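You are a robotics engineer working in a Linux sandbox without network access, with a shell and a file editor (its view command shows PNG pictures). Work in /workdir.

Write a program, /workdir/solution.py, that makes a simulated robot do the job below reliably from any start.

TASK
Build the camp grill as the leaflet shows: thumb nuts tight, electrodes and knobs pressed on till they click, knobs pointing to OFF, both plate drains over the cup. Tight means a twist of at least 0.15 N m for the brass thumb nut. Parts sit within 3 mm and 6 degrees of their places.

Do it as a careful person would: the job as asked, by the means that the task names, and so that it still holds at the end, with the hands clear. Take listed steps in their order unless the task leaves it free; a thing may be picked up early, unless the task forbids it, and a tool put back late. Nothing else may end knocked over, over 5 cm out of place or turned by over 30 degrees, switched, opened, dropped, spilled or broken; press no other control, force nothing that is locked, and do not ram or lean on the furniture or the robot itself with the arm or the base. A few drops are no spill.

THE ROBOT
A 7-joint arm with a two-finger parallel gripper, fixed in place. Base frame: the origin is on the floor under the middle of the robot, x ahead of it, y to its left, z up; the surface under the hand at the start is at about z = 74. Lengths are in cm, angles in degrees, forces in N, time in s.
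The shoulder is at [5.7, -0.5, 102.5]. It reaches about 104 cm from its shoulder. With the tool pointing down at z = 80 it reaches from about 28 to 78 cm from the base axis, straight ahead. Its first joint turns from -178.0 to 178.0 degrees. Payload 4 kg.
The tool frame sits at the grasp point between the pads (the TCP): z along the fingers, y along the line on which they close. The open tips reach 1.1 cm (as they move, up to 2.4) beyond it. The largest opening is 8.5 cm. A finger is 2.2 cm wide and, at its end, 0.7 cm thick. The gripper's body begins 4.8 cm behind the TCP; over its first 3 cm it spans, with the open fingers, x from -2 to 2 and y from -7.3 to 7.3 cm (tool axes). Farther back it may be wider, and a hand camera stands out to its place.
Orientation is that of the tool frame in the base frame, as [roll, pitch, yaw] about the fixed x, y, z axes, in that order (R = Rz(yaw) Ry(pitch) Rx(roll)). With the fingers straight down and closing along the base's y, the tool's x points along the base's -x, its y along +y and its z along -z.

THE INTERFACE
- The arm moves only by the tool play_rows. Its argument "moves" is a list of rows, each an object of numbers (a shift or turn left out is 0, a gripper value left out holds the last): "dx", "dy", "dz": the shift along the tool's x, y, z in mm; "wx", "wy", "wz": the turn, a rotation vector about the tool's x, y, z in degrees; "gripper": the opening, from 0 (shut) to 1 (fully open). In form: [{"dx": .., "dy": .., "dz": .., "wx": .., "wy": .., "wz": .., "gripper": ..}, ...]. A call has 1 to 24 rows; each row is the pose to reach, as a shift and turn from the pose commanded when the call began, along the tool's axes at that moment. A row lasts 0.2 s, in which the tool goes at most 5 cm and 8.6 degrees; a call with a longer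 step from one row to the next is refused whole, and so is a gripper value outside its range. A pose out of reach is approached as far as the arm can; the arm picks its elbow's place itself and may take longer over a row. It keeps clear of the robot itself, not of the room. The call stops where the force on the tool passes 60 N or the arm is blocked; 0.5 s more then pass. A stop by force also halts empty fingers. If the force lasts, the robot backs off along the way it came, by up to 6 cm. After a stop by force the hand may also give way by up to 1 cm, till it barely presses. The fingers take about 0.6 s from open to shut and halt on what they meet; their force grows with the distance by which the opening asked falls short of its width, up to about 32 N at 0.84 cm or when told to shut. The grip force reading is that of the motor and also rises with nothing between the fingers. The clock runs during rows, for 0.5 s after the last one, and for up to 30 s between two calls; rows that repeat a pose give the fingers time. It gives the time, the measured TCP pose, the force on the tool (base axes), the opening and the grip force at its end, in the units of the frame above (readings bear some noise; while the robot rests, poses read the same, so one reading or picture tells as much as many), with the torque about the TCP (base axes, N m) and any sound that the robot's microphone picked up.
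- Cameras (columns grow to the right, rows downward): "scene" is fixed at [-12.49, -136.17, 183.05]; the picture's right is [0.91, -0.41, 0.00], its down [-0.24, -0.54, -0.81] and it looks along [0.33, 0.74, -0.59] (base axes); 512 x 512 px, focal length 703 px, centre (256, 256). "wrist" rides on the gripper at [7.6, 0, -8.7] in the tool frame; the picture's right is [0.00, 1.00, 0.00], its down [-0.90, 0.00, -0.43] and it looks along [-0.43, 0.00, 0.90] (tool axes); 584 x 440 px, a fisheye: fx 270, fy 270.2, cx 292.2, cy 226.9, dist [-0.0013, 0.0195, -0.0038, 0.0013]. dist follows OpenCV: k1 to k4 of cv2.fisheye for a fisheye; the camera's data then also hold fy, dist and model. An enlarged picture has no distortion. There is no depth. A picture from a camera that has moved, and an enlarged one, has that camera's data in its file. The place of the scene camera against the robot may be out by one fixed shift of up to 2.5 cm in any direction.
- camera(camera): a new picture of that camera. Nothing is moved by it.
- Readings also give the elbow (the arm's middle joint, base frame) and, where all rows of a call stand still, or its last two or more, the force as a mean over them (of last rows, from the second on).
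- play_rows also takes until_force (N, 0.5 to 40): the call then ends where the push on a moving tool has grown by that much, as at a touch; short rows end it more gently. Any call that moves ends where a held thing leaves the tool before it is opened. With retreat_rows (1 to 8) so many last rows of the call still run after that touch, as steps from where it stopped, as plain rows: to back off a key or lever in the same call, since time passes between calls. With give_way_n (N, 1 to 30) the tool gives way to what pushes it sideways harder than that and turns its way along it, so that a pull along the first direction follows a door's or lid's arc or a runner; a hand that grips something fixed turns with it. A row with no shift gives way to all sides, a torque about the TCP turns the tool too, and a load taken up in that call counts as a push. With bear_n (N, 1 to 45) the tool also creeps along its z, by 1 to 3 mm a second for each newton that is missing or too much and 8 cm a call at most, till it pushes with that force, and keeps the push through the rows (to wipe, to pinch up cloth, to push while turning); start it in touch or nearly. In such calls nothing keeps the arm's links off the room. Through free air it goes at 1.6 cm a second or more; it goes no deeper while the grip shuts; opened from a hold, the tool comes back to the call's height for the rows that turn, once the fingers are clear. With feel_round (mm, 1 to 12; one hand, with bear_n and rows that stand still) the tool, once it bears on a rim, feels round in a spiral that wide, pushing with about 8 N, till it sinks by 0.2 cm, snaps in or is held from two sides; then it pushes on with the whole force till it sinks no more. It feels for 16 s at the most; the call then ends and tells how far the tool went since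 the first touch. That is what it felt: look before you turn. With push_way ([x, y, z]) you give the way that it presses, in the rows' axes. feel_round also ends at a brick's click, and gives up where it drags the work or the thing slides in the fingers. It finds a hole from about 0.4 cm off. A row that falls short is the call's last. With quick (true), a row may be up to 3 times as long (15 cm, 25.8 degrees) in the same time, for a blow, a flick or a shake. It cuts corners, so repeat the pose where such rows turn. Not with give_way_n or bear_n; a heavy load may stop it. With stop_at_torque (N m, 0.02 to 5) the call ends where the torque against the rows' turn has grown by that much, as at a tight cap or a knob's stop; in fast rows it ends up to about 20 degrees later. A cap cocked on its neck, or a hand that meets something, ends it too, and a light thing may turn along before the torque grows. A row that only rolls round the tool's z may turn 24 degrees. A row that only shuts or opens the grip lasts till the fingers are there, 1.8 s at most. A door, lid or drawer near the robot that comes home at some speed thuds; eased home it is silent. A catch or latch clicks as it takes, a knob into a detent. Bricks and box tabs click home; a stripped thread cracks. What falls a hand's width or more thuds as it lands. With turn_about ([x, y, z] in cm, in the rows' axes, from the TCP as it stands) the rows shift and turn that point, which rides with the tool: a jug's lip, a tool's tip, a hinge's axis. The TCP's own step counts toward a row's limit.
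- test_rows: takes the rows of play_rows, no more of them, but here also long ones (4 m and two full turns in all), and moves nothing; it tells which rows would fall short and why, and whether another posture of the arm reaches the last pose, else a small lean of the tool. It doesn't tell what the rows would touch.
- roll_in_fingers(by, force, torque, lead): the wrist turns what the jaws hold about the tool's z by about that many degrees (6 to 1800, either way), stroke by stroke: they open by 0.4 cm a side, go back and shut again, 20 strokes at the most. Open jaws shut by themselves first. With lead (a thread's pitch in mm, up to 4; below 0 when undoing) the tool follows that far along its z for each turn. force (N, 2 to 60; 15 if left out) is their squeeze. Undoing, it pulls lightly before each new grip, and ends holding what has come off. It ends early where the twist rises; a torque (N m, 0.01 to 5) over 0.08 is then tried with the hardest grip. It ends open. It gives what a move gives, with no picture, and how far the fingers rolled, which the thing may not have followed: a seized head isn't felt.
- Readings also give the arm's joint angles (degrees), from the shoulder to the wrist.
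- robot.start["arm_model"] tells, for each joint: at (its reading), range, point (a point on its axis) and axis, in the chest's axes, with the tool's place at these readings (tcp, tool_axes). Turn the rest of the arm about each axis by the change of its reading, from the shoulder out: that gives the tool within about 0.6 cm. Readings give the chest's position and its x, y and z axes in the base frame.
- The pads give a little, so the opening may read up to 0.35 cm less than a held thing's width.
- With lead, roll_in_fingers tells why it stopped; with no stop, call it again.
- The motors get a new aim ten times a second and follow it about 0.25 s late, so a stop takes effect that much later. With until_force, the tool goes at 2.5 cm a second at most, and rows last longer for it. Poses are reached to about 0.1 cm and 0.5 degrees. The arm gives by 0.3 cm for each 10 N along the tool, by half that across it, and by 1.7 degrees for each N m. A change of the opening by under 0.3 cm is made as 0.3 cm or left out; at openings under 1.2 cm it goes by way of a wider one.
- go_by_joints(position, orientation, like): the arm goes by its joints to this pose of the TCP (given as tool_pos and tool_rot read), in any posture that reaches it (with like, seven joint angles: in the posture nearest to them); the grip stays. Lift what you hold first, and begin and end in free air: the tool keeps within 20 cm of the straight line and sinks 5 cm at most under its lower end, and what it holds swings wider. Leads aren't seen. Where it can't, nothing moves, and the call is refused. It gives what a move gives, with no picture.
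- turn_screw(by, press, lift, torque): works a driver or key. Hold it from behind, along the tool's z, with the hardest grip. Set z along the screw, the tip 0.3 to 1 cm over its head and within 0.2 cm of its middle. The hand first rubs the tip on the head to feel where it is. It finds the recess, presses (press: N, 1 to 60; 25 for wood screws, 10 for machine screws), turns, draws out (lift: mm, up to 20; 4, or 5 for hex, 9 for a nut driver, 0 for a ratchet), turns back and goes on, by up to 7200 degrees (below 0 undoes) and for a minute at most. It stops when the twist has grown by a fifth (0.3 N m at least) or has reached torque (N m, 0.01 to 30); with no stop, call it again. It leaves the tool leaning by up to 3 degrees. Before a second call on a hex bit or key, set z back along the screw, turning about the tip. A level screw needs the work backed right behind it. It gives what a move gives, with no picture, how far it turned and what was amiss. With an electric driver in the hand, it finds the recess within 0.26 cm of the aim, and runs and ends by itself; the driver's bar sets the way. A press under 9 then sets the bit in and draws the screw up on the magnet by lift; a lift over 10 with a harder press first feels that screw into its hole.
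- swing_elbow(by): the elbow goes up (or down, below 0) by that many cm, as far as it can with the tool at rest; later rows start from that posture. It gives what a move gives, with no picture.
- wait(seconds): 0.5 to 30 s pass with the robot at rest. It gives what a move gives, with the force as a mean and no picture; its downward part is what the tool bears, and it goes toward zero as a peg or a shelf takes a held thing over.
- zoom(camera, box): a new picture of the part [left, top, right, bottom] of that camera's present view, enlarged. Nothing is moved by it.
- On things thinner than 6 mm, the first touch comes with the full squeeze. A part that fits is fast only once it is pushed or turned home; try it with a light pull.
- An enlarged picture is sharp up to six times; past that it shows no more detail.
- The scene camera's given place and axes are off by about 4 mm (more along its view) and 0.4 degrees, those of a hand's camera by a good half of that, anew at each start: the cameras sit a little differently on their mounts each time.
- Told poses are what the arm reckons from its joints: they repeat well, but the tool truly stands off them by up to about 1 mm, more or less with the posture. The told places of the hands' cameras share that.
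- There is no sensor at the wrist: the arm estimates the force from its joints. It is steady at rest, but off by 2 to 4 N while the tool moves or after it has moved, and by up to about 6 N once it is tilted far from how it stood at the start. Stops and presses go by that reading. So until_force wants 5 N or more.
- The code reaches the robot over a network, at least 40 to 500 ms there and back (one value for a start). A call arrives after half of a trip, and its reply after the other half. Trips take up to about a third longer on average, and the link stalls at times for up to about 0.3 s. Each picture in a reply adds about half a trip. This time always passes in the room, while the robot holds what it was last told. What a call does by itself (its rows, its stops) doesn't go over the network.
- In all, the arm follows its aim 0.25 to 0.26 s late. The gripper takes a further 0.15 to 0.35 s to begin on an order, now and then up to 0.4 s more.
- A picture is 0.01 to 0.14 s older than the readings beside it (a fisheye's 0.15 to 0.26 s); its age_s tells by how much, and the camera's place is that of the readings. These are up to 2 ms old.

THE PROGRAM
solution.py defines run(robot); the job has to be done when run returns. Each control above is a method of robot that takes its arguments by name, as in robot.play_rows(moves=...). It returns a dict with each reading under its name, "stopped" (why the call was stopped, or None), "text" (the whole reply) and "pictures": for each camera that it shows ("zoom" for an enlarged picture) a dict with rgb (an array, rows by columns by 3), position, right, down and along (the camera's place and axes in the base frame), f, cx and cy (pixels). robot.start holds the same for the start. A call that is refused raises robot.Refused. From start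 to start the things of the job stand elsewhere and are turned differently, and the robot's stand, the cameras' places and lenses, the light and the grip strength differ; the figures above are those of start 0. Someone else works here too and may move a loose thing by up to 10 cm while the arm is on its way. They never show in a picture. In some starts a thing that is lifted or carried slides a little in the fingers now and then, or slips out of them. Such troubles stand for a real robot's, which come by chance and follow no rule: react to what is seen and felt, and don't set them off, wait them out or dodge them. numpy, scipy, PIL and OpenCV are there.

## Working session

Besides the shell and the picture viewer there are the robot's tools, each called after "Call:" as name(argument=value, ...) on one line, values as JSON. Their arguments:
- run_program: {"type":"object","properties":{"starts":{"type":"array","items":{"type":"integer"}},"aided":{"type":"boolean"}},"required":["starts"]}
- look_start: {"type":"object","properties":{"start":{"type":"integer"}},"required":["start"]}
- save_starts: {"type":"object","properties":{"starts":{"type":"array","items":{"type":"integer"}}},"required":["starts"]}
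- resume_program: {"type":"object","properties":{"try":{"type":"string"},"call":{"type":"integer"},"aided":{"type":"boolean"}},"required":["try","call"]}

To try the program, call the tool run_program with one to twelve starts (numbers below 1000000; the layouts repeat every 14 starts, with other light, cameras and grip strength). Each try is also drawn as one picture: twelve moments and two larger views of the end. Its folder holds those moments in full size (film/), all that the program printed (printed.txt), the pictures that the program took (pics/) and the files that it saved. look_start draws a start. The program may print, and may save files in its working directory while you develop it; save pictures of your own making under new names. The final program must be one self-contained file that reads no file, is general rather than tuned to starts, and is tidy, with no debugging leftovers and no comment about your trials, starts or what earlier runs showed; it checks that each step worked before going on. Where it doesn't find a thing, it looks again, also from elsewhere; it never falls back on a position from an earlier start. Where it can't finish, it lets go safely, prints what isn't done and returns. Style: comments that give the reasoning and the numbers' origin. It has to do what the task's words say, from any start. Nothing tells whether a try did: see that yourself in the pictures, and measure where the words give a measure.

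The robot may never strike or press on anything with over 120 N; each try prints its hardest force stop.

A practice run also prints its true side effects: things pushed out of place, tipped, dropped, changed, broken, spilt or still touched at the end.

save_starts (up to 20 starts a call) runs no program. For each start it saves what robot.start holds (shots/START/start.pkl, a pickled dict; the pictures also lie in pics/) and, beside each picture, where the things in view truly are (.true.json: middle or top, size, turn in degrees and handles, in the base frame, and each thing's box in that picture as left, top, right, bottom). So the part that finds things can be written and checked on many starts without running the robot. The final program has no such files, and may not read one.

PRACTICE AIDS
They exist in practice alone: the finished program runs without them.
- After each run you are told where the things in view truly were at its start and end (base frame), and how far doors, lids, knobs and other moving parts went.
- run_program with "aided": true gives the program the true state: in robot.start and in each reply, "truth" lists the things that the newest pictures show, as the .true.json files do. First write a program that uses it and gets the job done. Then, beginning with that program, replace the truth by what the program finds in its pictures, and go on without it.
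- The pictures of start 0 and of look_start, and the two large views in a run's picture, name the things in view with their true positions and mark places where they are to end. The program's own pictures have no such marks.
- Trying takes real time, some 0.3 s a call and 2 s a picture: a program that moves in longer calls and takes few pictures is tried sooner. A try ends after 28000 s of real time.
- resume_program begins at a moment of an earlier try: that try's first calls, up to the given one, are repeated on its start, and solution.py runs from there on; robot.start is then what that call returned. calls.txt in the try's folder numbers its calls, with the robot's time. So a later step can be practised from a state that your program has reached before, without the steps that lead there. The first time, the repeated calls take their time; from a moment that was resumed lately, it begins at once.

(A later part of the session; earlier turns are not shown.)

```bash
cd /workdir && cat src/g_search.py; cat probe_part.py; cat tw.py; cat build.py
```

```text
# ---------------------------------------------------------------- finding a fallen part, however it lies

def sphere(count):
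    """Evenly spread directions, a golden angle apart."""
    z, turn = 1 - (2 * np.arange(count) + 1) / count, 2.39996 * np.arange(count)
    return np.c_[np.sqrt(1 - z * z) * np.cos(turn), np.sqrt(1 - z * z) * np.sin(turn), z]


def lattice(step, *halves):
    return step * np.array(list(itertools.product(*(np.arange(-round(half / step), round(half / step) + 1) for half in halves))))


ASPECTS, SLANTS, SAMPLES = sphere(300), 12, 48
CHANCE = 0.25  # the share of a wrong outline that happens to lie on edges
# Only its ports tell a burner's top from its underside.
PORT_SPOTS = np.array([apply(T, 0.02 * EZ) for T in PORTS])
CLOSE_SIGNS = {**SIGNS, 'burner': [('hole', PORT_SPOTS), ('~hole', PORT_SPOTS * (1, 1, -1))], 'electrode': []}


@functools.lru_cache(16)
def aspects(kind):
    """For each of the ASPECTS: some points on the edges that show from there, their tangents, and the edges' whole length."""
    shape, samples, lengths = SHAPES[kind], [], []
    for direction in ASPECTS:
        eye = shape.middle + direction * (14 + shape.radius)
        index = shape.facing(eye)
        index = index[~shape.hides(shape.points[index], eye)]
        length = np.cumsum(shape.weights[index] * np.linalg.norm(np.cross(shape.tangents[index], direction), axis=1))
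        samples.append(index[np.searchsorted(length, (np.arange(SAMPLES) + 0.5) / SAMPLES * length[-1])])
        lengths.append(length[-1] * shape.spacing)
    return (shape.points - shape.middle).astype(np.float32)[samples], shape.tangents.astype(np.float32)[samples], np.float32(lengths)


class Traces:
    """The edges of an enlarged picture that no known thing explains, with the distance to the nearest one of each slant."""

    def __init__(self, picture, world, kind):
        self.picture, self.kind = picture, kind
        gx, gy = picture.slopes
        rows, columns = np.indices(gx.shape[:2])
        # Grain and shadows are put down: an edge counts in full only next to the part's own colour.
        own = cv2.dilate(cv2.blur(picture.colours['brass' if kind == 'nut' else 'neutral'], (3, 3)), np.ones((7, 7)))
        weight = 20 * np.maximum(own, 0.4 * (kind != 'nut'))[..., None]
        self.found = cv2.Canny((gx * weight).astype(np.int16), (gy * weight).astype(np.int16), 20 * 1.6, 20 * 3.2, L2gradient=True) > 0
        self.found &= world.on_table(picture.on_level(np.stack([columns, rows], -1), world.level), 4)
        for shape, T, _ in picture.blockers[:1] + [(thing.shape, thing.pose, 0) for thing in world.all('leaflet')]:
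            self.found &= ~covered_by(picture, shape, T, 5)
        self.slant = SLANTS * (0.5 + np.arctan2(2 * (gx * gy).sum(2), (gx * gx - gy * gy).sum(2)) / (2 * np.pi))
        for thing in world.things:
            picture.blockers[1:] = [(other.shape, other.pose, -0.02) for other in world.things if other is not thing]
            self.found &= ~self.along(Edges(thing.shape, thing.pose, picture, 0, 9999), thing.shape.spacing, 0.2)
        picture.blockers[1:] = [(other.shape, other.pose, 0.03) for other in world.things]
        self.distance = np.array([cv2.distanceTransform((~self.found | (np.abs(wrap(self.slant - k, SLANTS)) > 1.3)).astype(np.uint8),
                                                        cv2.DIST_L2, 3) for k in range(SLANTS)])
        self.distance[:, [0, -1]] = self.distance[:, :, [0, -1]] = 999

    def along(self, edges, spacing, width, chosen=True):
        """A mask of the pixels that lie on a band along one of the chosen model edges and share its slant."""
        bands, tangents = np.zeros((SLANTS, *self.slant.shape), np.uint8), edges.across[:, ::-1] * (-1, 1)
        ends = np.rint(edges.pixels[:, None] + 0.6 * spacing * edges.scale * np.stack([tangents, -tangents], 1)).astype(np.int32)
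        slants = SLANTS * np.arctan2(tangents[:, 1], tangents[:, 0]) / np.pi
        for k, band in enumerate(bands):
            cv2.polylines(band, ends[chosen & (np.abs(wrap(slants - k, SLANTS)) < 2)], False, 1, int(2.5 + width * edges.scale))
        return np.take_along_axis(bands, np.rint(self.slant).astype(int)[None] % SLANTS, 0)[0] > 0

    def scale(self, points):
        return self.picture.focal[0] / apply(inv(self.picture.pose), points)[..., 2].clip(3)

    def amount(self, points, radius):
        """The length of the edges within a radius of each point."""
        total, scales = cv2.integral(self.found.astype(np.uint8)), self.scale(points)
        (x0, y0), (x1, y1) = ((self.picture.pixel(points) + s * scales[:, None] * radius).clip(0, self.found.shape[::-1]).astype(int).T
                              for s in (-1, 1))
        return (total[y1, x1] - total[y0, x1] - total[y1, x0] + total[y0, x0]) / scales

    def outlines(self, turns, middles):
        """For many poses at once: the slants, rows and columns of points on the part's edges, and the length of those."""
        (points, tangents, lengths), picture = aspects(self.kind), self.picture
        axes = picture.pose[:3, :3]
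        aspect = (((picture.eye - middles)[..., None, :] @ turns)[:, 0] @ ASPECTS.T).argmax(1)
        to_camera = np.float32(turns.transpose(0, 2, 1) @ axes)
        q, t = points[aspect] @ to_camera + np.float32((middles - picture.eye) @ axes)[..., None, :], tangents[aspect] @ to_camera
        u, v = (q[..., i] / q[..., 2].clip(1) for i in (0, 1))
        slants = np.rint(SLANTS / np.pi * np.arctan2(t[..., 1] - v * t[..., 2], t[..., 0] - u * t[..., 2])).astype(int) % SLANTS
        return slants, picture.centre[1] + picture.focal[1] * v, picture.centre[0] + picture.focal[0] * u, lengths[aspect]

    def match(self, turns, middles, blur):
        slants, *places, lengths = self.outlines(turns, middles)
        rows, columns = ((place + 0.5).clip(0, size - 1).astype(int) for place, size in zip(places, self.found.shape))
        return (np.maximum(0, 1 - self.distance[slants, rows, columns] / (1.5 + blur * self.scale(middles[:, None]))).mean(1) - CHANCE) * lengths

    def match_round(self, turns, anchor, shifts, step):
        """The same for each turn at each of some shifts from an anchor; these are small enough to only slide the outline about."""
        cell = step * self.scale(anchor)
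        moves = np.rint((self.picture.pixel(anchor + shifts) - self.picture.pixel(anchor)) / cell).astype(int).clip(-15, 15)
        half = np.abs(moves).max()
        rows, columns = (np.arange(0, size - 0.5, cell).round().astype(int) for size in self.found.shape)
        maps = (5.4 * (1 - self.distance[:, rows][:, :, columns] / (1.5 + 1.3 * cell))).clip(0).astype(np.uint8)  # 48 fives fit a byte
        windows = np.lib.stride_tricks.sliding_window_view(np.pad(maps, [(0, 0)] + [(2 * half + 1,) * 2] * 2), (2 * half + 1,) * 2, (1, 2))
        slants, *places, lengths = self.outlines(turns, anchor)
        rows, columns = ((place / cell + half + 1.5).clip(0, size - 1).astype(int) for place, size in zip(places, windows.shape[1:]))
        total = windows[slants, rows, columns].sum(1, dtype=np.uint8)[:, moves[:, 1] + half, moves[:, 0] + half]
        return (total / np.float32(5 * SAMPLES) - CHANCE) * lengths[:, None]

    def evidence(self, T):
        """The edges that the part explains in this pose, less a share of those that it lacks, against the usual length of its edges."""
        shape = SHAPES[self.kind]
        edges = Edges(shape, T, self.picture, 0, 9999)
        explained = (self.found & self.along(edges, shape.spacing, 0.06, edges.support() > 0.35)).sum() / edges.scale
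        return (explained - 0.3 * shape.spacing * edges.weights @ (1 - edges.support())) / aspects(self.kind)[2].mean()


def anchors(traces, relief, radius, spacing, middle, span):
    """The points of a lattice, on or just over the relief, round which the pictures show most unexplained edges."""
    points = np.array([(*(middle[:2] + xy), relief.level + z) for xy in lattice(spacing, span, span)
                       for z in np.arange(0.3 + 0.35 * spacing, 12, 0.7 * spacing)])
    disc = np.concatenate([circle(0, 0, 0, share * (radius + 0.35 * spacing), 12) for share in (0, 0.5, 1)])
    points = points[[relief.above(point + disc, 1.6) < min(radius, 6) + 0.35 * spacing for point in points]]
    amount = np.mean([np.sqrt(np.minimum(trace.amount(points, radius + 0.3 * spacing) / radius, 12)) for trace in traces], axis=0)
    best = np.argsort(-amount)[:60]
    return points[best[amount[best] > 1]]


def distinct(scores, turns, middles, radius, apart, most, share):
    """The best few of many poses that differ from each other; no one place gets more than a share of them."""
    spots = middles[:, None] + turns.transpose(0, 2, 1)[:, 1:] * radius * [[0.4], [0.7]]
    free, chosen = np.ones(len(scores), bool), []
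    while free.any() and len(chosen) < most:
        chosen.append(np.flatnonzero(free)[scores[free].argmax()])
        free &= np.linalg.norm(spots - spots[chosen[-1]], axis=2).max(1) > apart
        same_place = np.linalg.norm(middles - middles[chosen[-1]], axis=1) < 3
        if same_place[chosen].sum() >= share * most:
            free &= ~same_place
    return turns[chosen], middles[chosen]


def search(kind, pictures, world, middle, span, expected=None):
    """Things of a kind within `span` of a point, as (evidence, thing), the best first; an expected pose wins a close call.

    Turns 15 degrees apart are tried on a lattice about as coarse; the best are jiggled uphill with ever less blur, and then fitted.
    """
    shape, rng = SHAPES[kind], np.random.default_rng(0)
    traces = [Traces(picture, world, kind) for picture in coloured(pictures, world.wood)]
    step = min(0.14 * shape.radius, 1.0)
    spacing = min(11 * step, 7)
    shifts = lattice(step, spacing / 2, spacing / 2, 0.35 * spacing)
    turns = np.array([align(EZ, up) @ rot(EZ, spin) for up in sphere(170) for spin in np.arange(0, 360 / TWINS.get(kind, 1), 15)])
    alike = np.reshape([thing.middle for thing in world.things if thing.kind.split()[-1] == kind.split()[-1]], (-1, 1, 3))

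    def unlisted(points):
        return (np.linalg.norm(points - alike, axis=-1) > 1.3).all(0)

    tried, relief, share = [], world.relief(), 1 if span < 10 else 0.35
    for anchor in anchors(traces, relief, shape.radius, spacing, middle, span):
        scores = sum(trace.match_round(turns, anchor, shifts, step) for trace in traces)
        best = np.argsort(-scores.max(1))[:150]
        tried.append((scores[best].max(1), turns[best], anchor + shifts[scores[best].argmax(1)]))
    if not tried:
        return []
    scores, turns, middles = (np.concatenate(x) for x in zip(*tried))
    for size, count in ((1, 300), (0.6, 150), (0.35, 60), (0.2, 30), (0.1, 15)):
        turns, middles = distinct(np.where(unlisted(middles), scores, -99), turns, middles, shape.radius, 1.5 * step, count, share)
        for _ in range(4):
            jiggle = size * rng.normal(size=(len(turns), 20, 6)) * np.linspace(0, 1, 20)[:, None]
            turns = Rotation.from_rotvec(9 * jiggle[..., 3:].reshape(-1, 3), degrees=True).as_matrix() @ np.repeat(turns, 20, 0)
            middles = (middles[:, None] + 0.6 * step * jiggle[..., :3]).reshape(-1, 3)
            scores = sum(trace.match(turns, middles, 1.3 * step * size) for trace in traces)
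            best = scores.reshape(-1, 20).argmax(1) + np.arange(0, len(turns), 20)
            scores, turns, middles = scores[best], turns[best], middles[best]

    def weighed(R, place):
        thing = Thing(kind, fit(shape, pose(R, place - R @ shape.middle), pictures, np.diag([0.3 * step] * 3 + [3] * 3))[0])
        signs = signs_shown(thing, pictures, CLOSE_SIGNS) / 0.6 ** len(CLOSE_SIGNS.get(kind, ()))  # hidden signs count as 1
        afloat = ramp(relief.above(apply(thing.pose, thing_cloud(kind)), 0.8), 1.5, 3)  # a stand that is not on the maps is lower
        return np.mean([trace.evidence(thing.pose) for trace in traces]) * np.sqrt(signs) * (1 - afloat), thing

    found = [weighed(*guess) for guess in zip(*distinct(scores, turns, middles, shape.radius, 2 * step, 8, share))]
    # Most parts look much the same after a half turn about one of their axes.
    best = max(found, key=lambda x: x[0])[1]
    found += [weighed(best.pose[:3, :3] @ rot(axis, 180), best.middle) for axis in np.eye(3)]
    if expected is not None:
        evidence, thing = weighed(expected[:3, :3], apply(expected, shape.middle))
        found.append((1.15 * evidence, thing))
    return sorted((x for x in found if unlisted(x[1].middle).all()), key=lambda x: -x[0])


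# ---- dev harness
import pickle, traceback, time
class Proxy:
    def __init__(s,r): s.r=r; s.n=0; s.start=r.start; s.Refused=r.Refused; s.truth=[]
    def __getattr__(s,k):
        f=getattr(s.r,k)
        def g(**a):
            s.n+=1; r=f(**a); s.truth=r.get('truth') or s.truth
            if k not in('zoom','camera'): open('replies.txt','a').write(f"[{s.n}] {k} {len(a.get('moves',()))} { {x:y for x,y in a.items() if x not in ('moves','position','like','orientation')} } {line(r)}\n")
            return r
        return g
P=None
def fmt(x):
    if isinstance(x,(float,np.floating)): return f'{x:.2f}'
    if isinstance(x,(tuple,list,np.ndarray)): return '('+' '.join(fmt(y) for y in x)+')'
    return str(x)
def log(*a):
    t=f'[{P.n}] '+' '.join(map(fmt,a)); open('log.txt','a').write(t+'\n')
    if a[0]=='TROUBLE' and 'practice' not in t: print(t[:80],flush=True)
def line(r):
    extra=[l[:110].replace('the force on the tool changed by as much as was asked; the commanded pose now lies on the row','F') for l in r['text'].split('\n') if not l.split(':')[0] in ('clock','tool_pos','tool_rot','ft_force','ft_torque','grip_width','gripper_force','joint angles','elbow','chest position','chest axes','mean force') and not l.startswith('joints allow')]
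    return ' '.join(map(fmt,(r['clock'],r['tool_pos'],r['tool_rot'],'F',r['ft_force'],'T',r['ft_torque'],'w',r['grip_width'],'J',np.round(r['joint angles']).astype(int),extra)))
def brief(arm):
    r=arm.reply; return ' '.join(map(fmt,('t',r['clock'],'z',r['tool_pos'][2],'F',r['ft_force'],'Tz',r['ft_torque'][2],'w',r['grip_width'],'heard'*('heard' in r['text']),'S'*bool(r['stopped']))))
_fit=fit; LAST={}; INSIDE=[]
def fit(shape,T,pictures,*a,**k):
    r=_fit(shape,T,pictures,*a,**k)
    if len(pictures)<3 and not INSIDE and all(p.dist is None for p in pictures):
        name=[n for n,s in SHAPES.items() if s is shape]
        for p in pictures:
            LAST[P.n]=LAST.get(P.n,0)+1
            if LAST[P.n]>8: continue
            im=(255*(p.rgb/255.)**.7).astype(np.uint8)[...,::-1].copy(); e=Edges(shape,r[0],p,0,5000,k.get('keep'))
            for (u,v),s in zip(e.pixels,e.support()): cv2.circle(im,(int(u*16),int(v*16)),12,(0,255,0) if s>.4 else (255,0,255),-1,cv2.LINE_AA,4)
            cv2.imwrite(f'o{P.n:04d}_{LAST[P.n]}_{(name+["x"])[0].replace(" ","")}.jpg',im)
    return r
_locate=Scout.locate
def locate(self,thing,T,pictures,freedom,pivot=None,*a,**k):
    r=_locate(self,thing,T,pictures,freedom,pivot,*a,**k)
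    names={id(s):n for n,s in SHAPES.items()}
    pickle.dump((P.n,thing.kind,T,freedom,pivot,r,self.arm.pose,self.arm.width,[(p.told,p.mount,[(names.get(id(s)),B,g) for s,B,g in p.blockers]) for p in pictures]),open('fits.pkl','ab'))
    return r
Scout.locate=locate
import sys,os,re
START=int(re.findall(r'start(\d+)',os.getcwd())[-1]); RNG=np.random.default_rng(START); ARMED=[False]
_search=search
def search(kind,pictures,world,middle,span,*a):
    t0=time.process_time(); f=_search(kind,pictures,world,middle,span,*a); ims=[]
    for p in pictures:
        im=(255*(p.rgb/255.)**.7).astype(np.uint8)[...,::-1].copy()
        if f:
            e=Edges(SHAPES[kind],f[0][1].pose,p,0,5000)
            for (u,v),s in zip(e.pixels,e.support()): cv2.circle(im,(int(u*16),int(v*16)),12,(0,255,0) if s>.4 else (255,0,255),-1,cv2.LINE_AA,4)
        ims.append(cv2.resize(im,None,fx=440/im.shape[0],fy=440/im.shape[0]))
    im=np.concatenate(ims,1); cv2.putText(im,f"{P.n} {kind} {f[0][0] if f else 0:.2f}",(5,25),0,.8,(0,255,255),2); cv2.imwrite(f's{P.n:04d}_{"wide" if span>2 else "close"}.jpg',im)
    pickle.dump((P.n,kind,middle,span,a,[(t.kind,t.pose,t.placed) for t in world.things],world.level,world.wood,world.table,world.bare,world.plain,
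        [dict(jpg=cv2.imencode('.jpg',p.rgb,[1,97])[1],told=p.told,mount=p.mount,focal=p.focal,centre=p.centre,hand=p.blockers[0][1]) for p in pictures],[(s,t.pose) for s,t in f],P.truth),open('searches.pkl','ab'))
    tr=[(np.round(t['centre'],1),t.get('tilt')) for t in P.truth if kind.split()[0] in t['name'] and np.linalg.norm(np.subtract(t['centre'],middle)[:2])<span+8]
    log('  truth',tr,'cpu',time.process_time()-t0)
    return f
_follow=Arm.follow
def follow(self,path,speed=1.0,opening=None,strict=True):
    if ARMED[0] and speed==0.5 and self.holding:
        ARMED[0]=False; k=int(RNG.integers(1,len(path)-1)); _follow(self,path[:k+1],speed)
        w=self.width; self.holding=0.0; b=path[min(k+3,len(path)-1)]; a=self.aim
        self.play([between(a,b,t) for t in (.25,.5,.75,1)],w+0.8); self.grip(0)
        log('DROP',k,len(path),self.pose[:3,3]); raise Trouble('practice drop')
    _follow(self,path,speed,opening,strict)
Arm.follow=follow
_run=run; ALL=list(STEPS)
def tolerant(robot,chance):
    job=Job(robot); job.survey()
    for step,places in STEPS.items():
        places=list(places); digit=str(2+ALL.index(step))
        while places:
            ARMED[0]=digit in chance; log('==',step,len(places))
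            try: job.persist(dict(places),job.fill_one,places)
            except (Trouble,robot.Refused) as e:
                print('GAVE UP',step,e); log('GAVE UP',step,str(e)); job.attempt(job.free_hand); break
            except Exception:
                traceback.print_exc(); log('CRASH',traceback.format_exc()); job.attempt(job.free_hand); break
    if job.way_back: job.persist((),job.return_rack)
    job.rise(12)
def run(robot):
    global P,TRIES
    P=Proxy(robot); t0=time.time(); only,chance=CFG.get(START,CFG.get('*',((),'')))
    for i,k in list(enumerate(STEPS)):
        if only and str(i+2) not in only: del STEPS[k]
    if only: TRIES=4
    try: tolerant(P,chance) if only else _run(P)
    except Exception: traceback.print_exc()
    print('calls',P.n,'real',round(time.time()-t0),'cpu',round(time.process_time()))
from tright import *
def world_L(L):
    W=pickle.load(open(f'/workdir/W{L}.pkl','rb'))
    for t in W.things: t.shape=SHAPES[t.kind]; t.parts=[t]; t.fallen=False; t.mishaps=0
    return W,model_of(L)
import sys,glob,re
src=''.join(open(f).read() for f in sorted(glob.glob('/workdir/src/[a-z]_*.py')))
if sys.argv[1]=='dev':
    src+=open('/workdir/probe_part.py').read()+f'CFG={sys.argv[2] if sys.argv[2:] else {}}\n'
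else:
    src=re.sub(r'^ *log\(.*\n','',src,flags=re.M)
compile(src,'solution.py','exec'); open('/workdir/solution.py','w').write(src); print(len(src.splitlines()),'lines')
```

```bash
cd /workdir && cat src/d_finder.py; sed -n 1,140p src/a_geometry.py | grep -n "^def \|^class \|^[A-Z_, ]* =" ; cat edit.py
```

```text
# ---------------------------------------------------------------- finding things by colour, in views laid flat

def ramp(x, low, high):
    return np.clip((x - low) / (high - low), 0, 1)


def outline_of(picture, solids, T):
    """A mask of the pixels that these solids cover."""
    mask = np.zeros(picture.rgb.shape[:2], np.uint8)
    for solid in solids:
        ends = solid.corners[:, None], solid.corners[None]
        points = np.concatenate([(ends[0] + (ends[1] - ends[0]) * t).reshape(-1, 3) for t in (0.25, 0.5, 1)]) \
            if len(solid.corners) <= 12 else solid.corners
        cv2.fillConvexPoly(mask, cv2.convexHull(picture.pixel(apply(T, points)).clip(-3000, 3000).astype(np.int32)), 1)
    return mask


def covered_by(picture, shape, T, margin):
    """A mask of the pixels within a margin of a shape, which may reach behind the camera; every third ray is tested."""
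    rows, columns = np.indices(picture.rgb.shape[:2])[:, 1::3, 1::3]
    far = picture.eye + 200 * picture.ray(np.c_[columns.ravel(), rows.ravel()])
    mask = shape.hides(apply(inv(T), far), apply(inv(T), picture.eye)).reshape(rows.shape).astype(np.uint8)
    return cv2.dilate(cv2.resize(mask, picture.rgb.shape[1::-1]), np.ones((2 * margin + 1,) * 2)) > 0


def log_colours(picture):
    r, g, b = np.log(picture.rgb.astype(np.float32) + 3).transpose(2, 0, 1)
    return g, r - g, b - g


def wood_colour(pictures):
    """The table's colour: that of the lighter half of all warm pixels, as the floor is of a darker wood."""
    g, red, blue = np.concatenate([np.reshape(log_colours(p), (3, -1))[:, ::7] for p in pictures], axis=1)
    warm = (red - blue > 0.45) & (blue < -0.25)
    warm &= g >= np.median(g[warm])
    return np.median([g[warm], red[warm], blue[warm]], axis=1)


def colours_of(picture, shown, wood):
    """Each pixel's share in a few colour classes, judged against the table's wood so that light and cast drop out.

    In logarithms against that wood, anything grey has 0.4 more blue and 0.2 less red than green,
    the box's paint 0.45 less red, brass 0.2 to 0.6 less blue, and the black plates 1.1 less of all.
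    """
    g, red, blue = (a - float(b) for a, b in zip(log_colours(picture), wood))
    weight = (shown & (abs(red) < 0.08) & (abs(blue) < 0.1)) * np.exp(5 * g).clip(0, 1.5)
    near = [cv2.blur(cv2.blur(x, (81, 81)), (81, 81)) for x in (weight * g, weight)]
    light = g - near[0] / (near[1] + 0.02)
    detail = g - cv2.blur(g, (11, 11))
    neutral, brass, dim = ramp(blue, 0.13, 0.28), ramp(-blue, 0.07, 0.22) * ramp(-red, -0.3, -0.2), ramp(-light, 0.4, 0.75)
    green = ramp(-red, 0.28, 0.38) * ramp(-blue, -0.5, -0.4)
    return {'wood': (1 - neutral) * (1 - brass) * (1 - dim) * ramp(-red, -0.16, -0.08), 'brass': brass, 'green': green,
            'neutral': neutral * (1 - green), 'grey': neutral * (1 - green) * (1 - dim), 'dark': dim * ramp(blue, 0.05, 0.2) * (1 - green),
            'white': neutral * ramp(light, -0.1, 0.12), 'red': ramp(red, 0.12, 0.35),
            'hole': ramp(-detail, 0.15, 0.5), 'shine': ramp(detail, 0.05, 0.3) * ramp(blue, 0.05, 0.2), 'brightness': g}


def coloured(pictures, wood):
    for picture in pictures:
        picture.colours = colours_of(picture, True, wood)
    return pictures


def patch(x0, x1, y0, y1, count=4):
    return np.array([(x, y) for x in np.linspace(x0, x1, count) for y in np.linspace(y0, y1, count)])


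def frame(x, y0, y1):
    return np.array([p for p in patch(-x, x, y0, y1, 7) if abs(p[0]) == x or p[1] in (y0, y1)])


def ring(r, y=0.0):
    return circle(0, y, 0, r, 12)[:, :2]


def flanks(x, y0, y1):
    return np.array([(s * x, y) for s in (-1, 1) for y in np.linspace(y0, y1, 8)])


def rails(half, *ys):
    return np.array([(x, y) for x in np.linspace(-half, half, 12) for y in ys])


# How each thing looks from above: the height at which to lay the views flat, the step of the search (cm, degrees),
# and regions of its own frame with the colour that they show (~ for "anything but"). The first one holds the origin.
LOOKS = {
    'box': (5.0, 1.0, 6, [('neutral', patch(-13, 13, -4, 10)), ('green', patch(-14, -4, -11.5, -7)), ('green', patch(4, 14, -11.5, -7))]),
    'leaflet': (0.3, 0.5, 3, [('grey', rails(20, 0.5)), ('grey', patch(-19, 19, 1, 9, 7)), ('~neutral', rails(20, -0.9))]),
    'plate': (2.0, 0.75, 6, [('dark', patch(-6.9, 6.9, -7.6, 8.8, 7)), ('~dark', frame(8.9, -9.6, 10.8))]),
    'tent': (1.4, 0.5, 10, [('neutral', patch(-2, 2, -4.3, 4.3)), ('dark', patch(-2, 2, -4.3, 4.3)), ('~neutral', frame(3.2, -5.7, 5.7))]),
    'knob': (2.7, 0.25, 10, [('neutral', patch(-1, 1, -1, 0.1)), ('red', patch(-0.1, 0.1, 0.55, 0.9, 2)), ('dark', patch(-0.2, 0.2, -1.3, 0, 3)),
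                             ('grey', flanks(1.15, -0.5, 0.5))]),
    'burner': (1.7, 0.25, 4, [('neutral', patch(-0.3, 0.3, -5.5, 6.6, 9)), ('~neutral', flanks(1.8, -6, 6.5)), ('~neutral', patch(0, 0, 8, 8.5, 2))]),
    'cup': (3.5, 0.25, 10, [('neutral', patch(-2.4, 2.4, -1.5, 1.5)), ('~neutral', frame(3.6, -2.7, 2.7)), ('shine', frame(2.66, -1.76, 1.76))]),
    'full rack': (8.55, 0.25, 2, [('shine', rails(4.3, 0)), ('shine', rails(4.3, RACK_PITCH)), ('shine', rails(7.2, -RACK_PITCH)),
                               ('~shine', rails(4.3, -4.4, -2.6, -0.9, 0.9, 2.6, 4.4)), ('~shine', flanks(7, 0, 0))]),
    'back guard': (8.55, 0.25, 2, [('shine', rails(7.2, 0)), ('~shine', rails(7.2, -0.9, 0.9))]),
    'side guard': (8.55, 0.25, 3, [('shine', rails(4.3, 0)), ('~shine', rails(4.3, -0.9, 0.9)), ('~shine', flanks(7, -0.1, 0.1))]),
    'block': (1.8, 0.25, 5, [('wood', patch(-1.2, 1.2, -1.2, 1.2)), ('hole', ring(0.12) + (BLOCK_HOLE_X, 0)), ('hole', ring(0.12) - (BLOCK_HOLE_X, 0)),
                             ('wood', frame(3.5, -1.3, 1.3))]),
    'nut': (1.7, 0.25, 360, [('brass', ring(0.7)), ('~brass', ring(2.2)), ('~neutral', ring(0.8))]),
    'electrode': (0.9, 0.25, 15, [('white', patch(-0.3, 0.3, 0.25, 1.5)), ('~neutral', flanks(1.3, -1, 2)), ('neutral', patch(0, 0, -0.8, -0.2, 3)),
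                                  ('~white', ring(2.6, 0.5))]),
}
CELL = 0.25


class Overview:
    """Wrist pictures of a stretch of the table, from which things are picked out one by one."""

    def __init__(self, pictures, low, high, level, wood):
        self.pictures, self.low, self.level = pictures, np.array(low[:2], float), level
        self.size = np.ceil(np.subtract(high[:2], low[:2])).astype(int)
        self.shown = []
        for picture in pictures:
            rows, columns = np.indices(picture.rgb.shape[:2])
            # A fisheye picture is black beyond about 64 degrees from its axis.
            shown = np.hypot(columns - picture.centre[0], rows - picture.centre[1]) < (9 if picture.dist is None else 1.08) * picture.focal[0]
            for shape, T, _ in picture.blockers:
                shown &= ~covered_by(picture, shape, T, 3)
            self.shown.append(shown)
            picture.colours = colours_of(picture, shown, wood)
        self.area = np.ones(self.size * round(1 / CELL), bool)

    def remove(self, thing):
        """Blanks a thing that is accounted for, so that no other is found in its place."""
        for picture, shown in zip(self.pictures, self.shown):
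            picture.blockers.append((thing.shape, thing.pose, 0))
            covered = cv2.findNonZero(outline_of(picture, thing.shape.solids, thing.pose))
            if covered is not None:
                shown &= cv2.dilate(cv2.fillConvexPoly(np.zeros(shown.shape, np.uint8), cv2.convexHull(covered), 1), np.ones((5, 5))) == 0

    def flat(self, names, height):
        """Maps (x by y) of these colours at a height over the table; near and steep views count most."""
        x, y = np.meshgrid(*(a + 0.5 + np.arange(n) for a, n in zip(self.low, self.size)), indexing='ij')
        points = np.stack([x, y, np.full(x.shape, self.level + height)], -1)
        maps, total = {name: 0 for name in names}, 1e-4
        for picture, shown in zip(self.pictures, self.shown):
            pixels, weight = (cv2.resize(a.astype(np.float32), self.area.shape[::-1]) for a in
                              (picture.pixel(points), (40 / np.linalg.norm(points - picture.eye, axis=-1)) ** 8))
            weight = weight * picture.inside(pixels, 2) * (sample(shown.astype(np.uint8), pixels) > 0)
            total = total + weight
            maps = {name: maps[name] + weight * sample(picture.colours[name], pixels) for name in names}
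        return {name: (maps[name] / total * self.area).astype(np.float32) for name in names}

    def even_wood(self, share, step):
        maps = self.flat(['wood', 'brightness'], 0)
        steps = cv2.morphologyEx(cv2.blur(maps['brightness'], (3, 3)), cv2.MORPH_GRADIENT, np.ones((5, 5)))
        return ((maps['wood'] > share) & (steps < step)).astype(np.uint8)

    def table(self, middle):
        """The corners of the rectangle round the stretches of wood about a point; any that make it deeper than 80 cm are floor."""
        _, labels, stats, _ = cv2.connectedComponentsWithStats(cv2.morphologyEx(self.even_wood(0.6, 0.15), cv2.MORPH_OPEN, np.ones((9, 9))))
        large = 1 + np.flatnonzero(stats[1:, cv2.CC_STAT_AREA] > 300 / CELL ** 2)
        points = np.zeros((0, 2), np.float32)
        for more in sorted((np.float32(self.low + CELL * (np.argwhere(labels == i) + 0.5)) for i in large),
                           key=lambda more: np.linalg.norm(more - middle[:2], axis=1).min()):
            if not len(points) or (np.sort(cv2.minAreaRect(np.r_[points, more])[1]) < (80, 140)).all():
                points = np.r_[points, more]
        return cv2.boxPoints(cv2.minAreaRect(points)).astype(float)

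    def keep_to(self, corners):
        cells = np.rint((corners - self.low) / CELL)[:, ::-1].astype(np.int32)
        self.area = cv2.fillConvexPoly(np.zeros(self.area.shape, np.uint8), cells, 1) > 0

    def bare_places(self):
        """Points 2 cm apart that are surely on the table, and for each whether it is plain wood for 3 cm round."""
        plain = cv2.erode(self.even_wood(0.7, 0.11), np.ones((25, 25)))
        inside = cv2.fillConvexPoly(0 * plain, cv2.convexHull(cv2.findNonZero(plain)), 1)[::8, ::8] > 0
        return lifted(self.low + 8 * CELL * np.argwhere(inside), self.level), plain[::8, ::8][inside] > 0

    def candidates(self, look, most):
        """The best places for a look, as (score, pose on the table)."""
        height, step, turn, regions = LOOKS[look]
        maps = self.flat({name.lstrip('~') for name, _ in regions}, height)
        stride = round(step / CELL)
        seeds = cv2.blur(maps[regions[0][0]], (5, 5))[::stride, ::stride]
        if look == 'block':
            seeds = seeds * cv2.dilate(maps['hole'], np.ones((19, 19)))
        places = np.argwhere(seeds > 0.25 * seeds.max() + 0.01) * stride
        if not len(places):
            return []
        yaws = np.arange(0, 360, turn)
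        scores = np.ones((len(places), len(yaws)), np.float32)
        for name, points in regions:
            offsets = np.array([points @ rot(EZ, yaw)[:2, :2].T for yaw in yaws]) / CELL
            live = np.nonzero(scores > 0.3 * scores.max())
            mean = np.concatenate([sample(maps[name.lstrip('~')], (places[i, None] + offsets[j])[..., ::-1]).mean(1) for i, j in
                                   zip(*(np.array_split(k, 1 + len(k) // 30000) for k in live))])
            kept = scores[live] * (1 - mean if name[0] == '~' else mean)
            scores[:] = 0
            scores[live] = kept
            if not kept.any():
                return []
        best, found = scores.max(1), []
        while len(found) < most and best.max() > 0:
            i = best.argmax()
            found.append((float(best[i]), flat_pose(*(self.low + CELL * (places[i] + 0.5)), self.level, yaws[scores[i].argmax()])))
            apart = (places - places[i]) * CELL @ found[-1][1][:2, :2]
            best[(np.abs(apart) < np.abs(regions[0][1]).max(0) + 1.8).all(1)] = 0
        return found


# ---------------------------------------------------------------- from a likely place to a thing with a pose

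class Thing:
    def __init__(self, kind, T):
        self.kind, self.shape, self.pose = kind, SHAPES[kind], T
        self.placed = False
        self.fallen = False  # it may lie any way
        self.mishaps = 0
        self.parts = [self]

    @property
    def middle(self):
        return apply(self.pose, self.shape.middle)

    @property
    def corners(self):
        return apply(self.pose, self.shape.corners)

    def freedom(self, shift, turn):
        """How it may be off while it rests: burners also slope and roll a little; guards lean 3 degrees, and slide in their slots."""
        own = {'burner': [(0, 0, 0.06, 0, 0, 0), (0, 0, 0, 2, 0, 0), (0, 0, 0, 0, 4, 0)],
               'guard': [(0, -0.21, 0, 3, 0, 0), (0.6, 0, 0, 0, 0, 0)]}.get(self.kind.split()[-1], np.zeros((0, 6)))
        return np.r_[on_table(shift, turn), in_axes(self.pose, own)]


def in_axes(T, twists):
    return (np.reshape(twists, (-1, 2, 3)) @ T[:3, :3].T).reshape(-1, 6)


LYING = pose(rot(EX, -90), (0, 0, 0.65))  # an electrode on its side, pin along y
HALF_TURNS = [flat_pose(0, 0, 0, yaw) for yaw in (0, 180)]
IN_RACK = [('rack', np.eye(4))] + [(kind, flat_pose(0, i * RACK_PITCH, RACK_FLOOR))
                                   for i, kind in ((-1, 'back guard'), (0, 'side guard'), (1, 'side guard'))]

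# What a look may turn out to be: kinds with their poses in the look's frame.
READINGS = {
    'plate': [(kind, flat_pose(0, 0.6, 0, yaw) @ flat_pose(0, -0.6, 0)) for kind in ('flat plate', 'ribbed plate') for yaw in (0, 90, 180, 270)],
    'full rack': [('full rack', turn) for turn in HALF_TURNS],
    'back guard': [('back guard', flat_pose(0, 0, RACK_FLOOR))],
    'side guard': [('side guard', flat_pose(0, 0, RACK_FLOOR))],
    'burner': [('burner', flat_pose(0, 0.3, 0) @ turn @ rest) for turn in HALF_TURNS for rest in (flat_pose(0, 0, 0.9), pose(rot(EX, 4), (0, 0, 1.5)))],
    'nut': [('nut', flat_pose(0, 0, 0, yaw)) for yaw in (0, 30)],
    'electrode': [('electrode', flat_pose(0, 0.9, 0) @ turn @ flat_pose(0, -0.9, 0) @ LYING) for turn in HALF_TURNS],
}
# How far a look's place and turn may be off (cm, degrees): long things slide along their look.
VAGUE = {'box': (0.8, 3), 'leaflet': (1.5, 2), 'plate': (0.6, 3), 'burner': (0.7, 2), 'full rack': (0.7, 2), 'nut': (0.3, 12),
         'knob': (0.3, 12), 'electrode': (0.3, 10)}
OUTLINE = {'plate': lambda p: (np.abs(p[:, 2] - 1.3) > 0.25) | (np.abs(p[:, 0]) > 6.2) | (p[:, 1] < -7)}  # all but the faint ribs


def lifted(points, z):
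    return np.c_[points, np.full(len(points), z)]


# Small spots that tell a thing's front from its back, and the plates apart: drain lip, brass ring, pointer, shank.
SIGNS = {
    'flat plate': [('dark', lifted(patch(5.3, 6.7, -9.2, -8.7), 1.12))],
    'ribbed plate': [('dark', lifted(patch(-6.7, -5.3, -9.2, -8.7), 1.12))],
    'burner': [('~neutral', lifted(patch(-0.2, 0.2, -6.8, -6.45), 0.92)), ('neutral', lifted(flanks(0.7, 4.4, 6.4), 0.22))],
    'knob': [('red', lifted(patch(-0.08, 0.08, 0.55, 0.95), 2.77))],
    'electrode': [('neutral', lifted(patch(-0.1, 0.1, -0.34, -0.34), -0.6)), ('neutral', lifted(patch(-0.1, 0.1, -0.34, -0.34), -0.9)),
                  ('~neutral', lifted(flanks(0.35, -0.1, -0.1), 2.5))],
}


def signs_shown(thing, pictures, signs=SIGNS):
    """A factor from 0.2 to 1 for each of the thing's signs; a sign that no picture shows counts half."""
    factor = 1.0
    for name, spots in signs.get(thing.kind, ()):
        seen, points = [0.5], apply(thing.pose, spots)
        for picture in pictures:
            pixels = picture.pixel(points)
            free = picture.inside(pixels) & ~picture.blocked(points) & ~thing.shape.hides(spots, apply(inv(thing.pose), picture.eye))
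            seen += list(sample(picture.colours[name.lstrip('~')], pixels[None])[0][free])
        factor *= 0.2 + 0.8 * (1 - np.mean(seen) if name[0] == '~' else np.mean(seen))
    if 'plate' in thing.kind:
        # The ribs are faint: from afar a fifth of their edges show, against a thirtieth by chance on the flat plate.
        ribs = ramp(support([Edges(SHAPES['ribbed plate'], thing.pose, p, 0, 900, lambda q: ~OUTLINE['plate'](q)) for p in pictures[:3]]), 0.04, 0.13)
        factor *= 0.3 + 0.7 * (ribs if thing.kind == 'ribbed plate' else 1 - ribs)
    return factor


def best_views(pictures, thing, most):
    middle = thing.middle[None]
    views = [p for p in pictures if p.inside(p.pixel(middle), 8)[0] and not p.blocked(middle)[0]]
    return sorted(views, key=lambda p: np.linalg.norm(p.eye - middle))[:most]


def recognise(overview, look, count):
    """The best `count` things with this look, by their colours and by how their edges fit, each with its score."""
    found = []
    for colour, T in overview.candidates(look, count + 2):
        if len(found) >= count and colour < 0.5 * found[count - 1][2]:
            break
        tried = []
        for kind, rest in READINGS.get(look, [(look, np.eye(4))]):
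            thing = Thing(kind, T @ rest)
            views = best_views(overview.pictures, thing, 4)
            thing.pose, shown = fit(thing.shape, thing.pose, views[:3], thing.freedom(*VAGUE.get(look, (0.4, 5))), keep=OUTLINE.get(look))
            tried.append((shown * signs_shown(thing, views), thing))
        shown, thing = max(tried, key=lambda x: x[0])
        found.append((shown * np.sqrt(colour), thing, colour))
    chosen = []
    for score, thing, _ in sorted(found, key=lambda x: -x[0]):
        if all(np.linalg.norm((thing.middle - other.middle)[:2]) > 1.5 for _, other in chosen):
            chosen.append((score, thing))
    return chosen[:count]
10:EX, EY, EZ = np.eye(3)
15:def unit(v):
20:def rot(axis, degrees):
24:def rotvec(R):
28:def pose(R=None, p=(0, 0, 0)):
29:    T = np.eye(4)
36:def flat_pose(x, y, z, yaw=0.0):
40:def inv(T):
44:def apply(T, points):
48:def shifted(T, by):
52:def turned(T, R, about):
56:def between(A, B, share):
61:def near(A, B, cm, degrees):
65:def heading(v):
69:def towards(degrees):
73:def wrap(degrees, period=360.0):
77:def angle(a, b):
81:def align(a, b):
87:def upright(T):
91:def hand_down(camera_heading):
99:class Solid:
120:def prism(outline, low, high, axes=(0, 1, 2), drawn=True):
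128:def block(x0, x1, y0, y1, z0, z1, drawn=True):
132:def circle(x, y, z, r, count=24):
137:def lathe(profile, x=0.0, y=0.0, along_y=False, count=24, drawn=True):
def sub(p,*pairs):
    s=open(p).read()
    for a,b in pairs:
        assert s.count(a)==1,(p,a,s.count(a))
        s=s.replace(a,b)
    open(p,'w').write(s)
def between(p,a,b,new):
    s=open(p).read(); i=s.index(a); j=s.index(b,i+1) if b else len(s)
    open(p,'w').write(s[:i]+new+s[j:])

def S(name,a,b): sub(f'/workdir/src/{name}.py',(a,b))
```

```bash
cd /workdir && cat probe8.py | head -50; sed -n 1,12p src/a_geometry.py; sed -n 85,98p src/a_geometry.py; cat tright.py | head -30; grep -n "cradle" shots/7/pics/000_scene.true.json shots/13/pics/000_scene.true.json | cut -c1-200 | head
```

```text
def run(robot):
    global P
    P=Proxy(robot); job=Job(P); job.survey(); w=job.world; arm=job.arm; m=job.model
    kind='back guard' if START%2 else 'side guard'
    g=min(w.all(kind),key=lambda t:np.linalg.norm(t.middle[:2]))
    job.take(g,w.box.pose@STEPS['wind guards in their clips'][0 if START%2 else 1][1]); job.lift()
    rel=w.relief(g); disc=np.concatenate([circle(0,0,.1,r) for r in np.arange(0,10,1.5)])
    spots=[s for s in w.bare if 40<np.linalg.norm(s[:2]-m.column[:2])<64 and rel.above(s+disc,1.6)>0]
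    if not spots: spots=[s for s in w.bare if 35<np.linalg.norm(s[:2]-m.column[:2])<68 and rel.above(s+.8*disc,1.6)>0]
    s=spots[len(spots)//2]; b=heading(s-m.column)
    T=pose(rot(EZ,b)@rot(EX,25)@hand_down(0),s+(0,0,8.5)-4*towards(b+90)*0)
    job.travel(shifted(T,8*EZ)); arm.touch(T); job.let_go(); g.pose=flat_pose(*s,0)@pose(rot(EX,90),(0,4,.15)); w.lose(g); job.muster(kind); g=[t for t in w.all(kind) if t.fallen][0]
    def tr():
        arm.look(); return [(t['centre'][:2],t.get('yaw')) for t in P.truth if t['name'].startswith(kind[:4]) and t.get('tilt',0)>60]
    half=8.9 if START%2 else 5.8
    for name,opening,force,turn,far,off in (('A',8.53,7,60,0,0),('B',8.53,14,-60,0,0),('C',8.53,7,45,10,0),('D',8.53,3,-60,0,0),('C2',8.53,7,-25,-10,0),('E',0,7,0,7,.7),('F',0,3,0,-6,.7),('G',0,7,60,0,0)):
      try:
        job.examine(g); y=unit(g.pose[:3,0]*(1,1,0)); R=min((np.c_[np.cross(k*y,-EZ),k*y,-EZ] for k in(-1,1)),key=lambda R:abs(m.polar(pose(R,g.middle))[5]+turn/2))
        way=unit(np.cross(y,EZ)); way*=np.sign(way@(s-g.middle)*np.sign(far or 1)) 
        p=g.middle+off*half*y-(name=='F')*5.6*way*np.sign(far)
        T=pose(R,np.r_[p[:2],w.level+tip(opening)+.3*(name!='F')])
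        job.travel(job.hover(T,8.53),opening); before=tr(); arm.touch(shifted(T,-.7*EZ),6,.3); A=arm.aim
        n=20; rows=[A]*3+[shifted(turned(A,rot(EZ,turn*k/n),A[:3,3]),way*far*k/n) for k in range(1,n+1)]
        arm.play(rows,bear_n=force,give_way_n=9,push_way=(-A[2,:3]).tolist())
        log('== try',name,'hand',(arm.pose-A)[:3,3],rotvec(arm.pose@inv(A)),brief(arm),arm.reply['text'].splitlines()[-1][:60])
        job.rise(7); log('   before',before,'after',tr()); g.pose=shifted(turned(g.pose,rot(EZ,turn),g.middle),way*far*(.5 if off else 1))
      except Trouble as e:
        log('TROUBLE',str(e)); arm.grip(8.53); job.rise(5)
        if g not in w.things: job.muster(kind); g=[t for t in w.all(kind) if t.fallen][0]
import collections
import functools
import itertools

import cv2
import numpy as np
from scipy.spatial import ConvexHull
from scipy.spatial.transform import Rotation

EX, EY, EZ = np.eye(3)




def upright(T):
    return pose(align(T[:3, 2], EZ) @ T[:3, :3], T[:3, 3])


def hand_down(camera_heading):
    """Tool axes with the fingers straight down and the camera on the side of this heading."""
    x = towards(camera_heading)
    return np.c_[x, np.cross(-EZ, x), -EZ]


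# ---------------------------------------------------------------- shapes: unions of convex solids, with their edges

from tsearch import *
def model_of(L): return Kinematics(pickle.load(open(f'shots/{L}/start.pkl','rb')))
def full_world(d):
    L=int(d['name'][:2])%14; W=pickle.load(open(f'W{L}.pkl','rb')); return W
if __name__=='__main__':
  names=sys.argv[1:]
  for d in drops():
    if d['name'] not in FIX or (names and not any(n in d['name']+d['kind'] for n in names)): continue
    L=int(d['name'][:2])%14; m=model_of(L); w=world_of(d,list(FIX.values())); kind=d['kind']
    w.things=[t for t in w.things if not any(k==t.kind and np.allclose(T,t.pose) for k,_,T in FIX.values())]
    W=pickle.load(open(f'W{L}.pkl','rb')); w.bare,w.plain=W.bare,W.plain
    if kind in GUARDS:
        if np.linalg.norm((d['true']-w.box.middle)[:2])<14: continue
        w.things=[t for t in w.things if t.kind in ('box','leaflet','rack','block','cradle')+GUARDS]+[Thing(k,w.box.pose@T) for k,T in STEPS['plates draining over the cup']]
    th=Thing(kind,FIX[d['name']][2]); th.fallen=True; w.things.append(th); goal=w.box.pose@[T for pl in STEPS.values() for k,T in pl if k==kind][0]
    out=[]; t0=time.time()
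    for i in range(5):
        th.pose=steadied(th) if kind in RESTS else th.pose
        c,mv=plan(w,m,th,goal); out.append('t%.0f'%angle(th.pose[:3,2],EZ))
        if mv: out.append('plan%d(%.0f)'%(len(mv),c)); break
        mv=righting(w,m,th); c=0
        if not mv:
            try: T,by=shove(w,m,th)
            except Trouble: out.append('NONE'); break
            out.append('shove%.0f'%np.linalg.norm(by)); th.pose=shifted(th.pose,.8*by); th.mishaps+=1; continue
        mv=mv[0]
        a,b=mv.start@mv.grasp.pose,mv.end@mv.grasp.pose
        low=apply(mv.end,th.shape.corners)[:,2].min()-w.level
        out.append('[%.0sw%.1f %.0f/%.0f>%.0f/%.0f fall%.1f]'%('',mv.grasp.width,angle(a[:3,2],-EZ),abs(angle(a[:3,1],EZ)-90),angle(b[:3,2],-EZ),abs(angle(b[:3,1],EZ)-90),low))
        th.pose=mv.end
```

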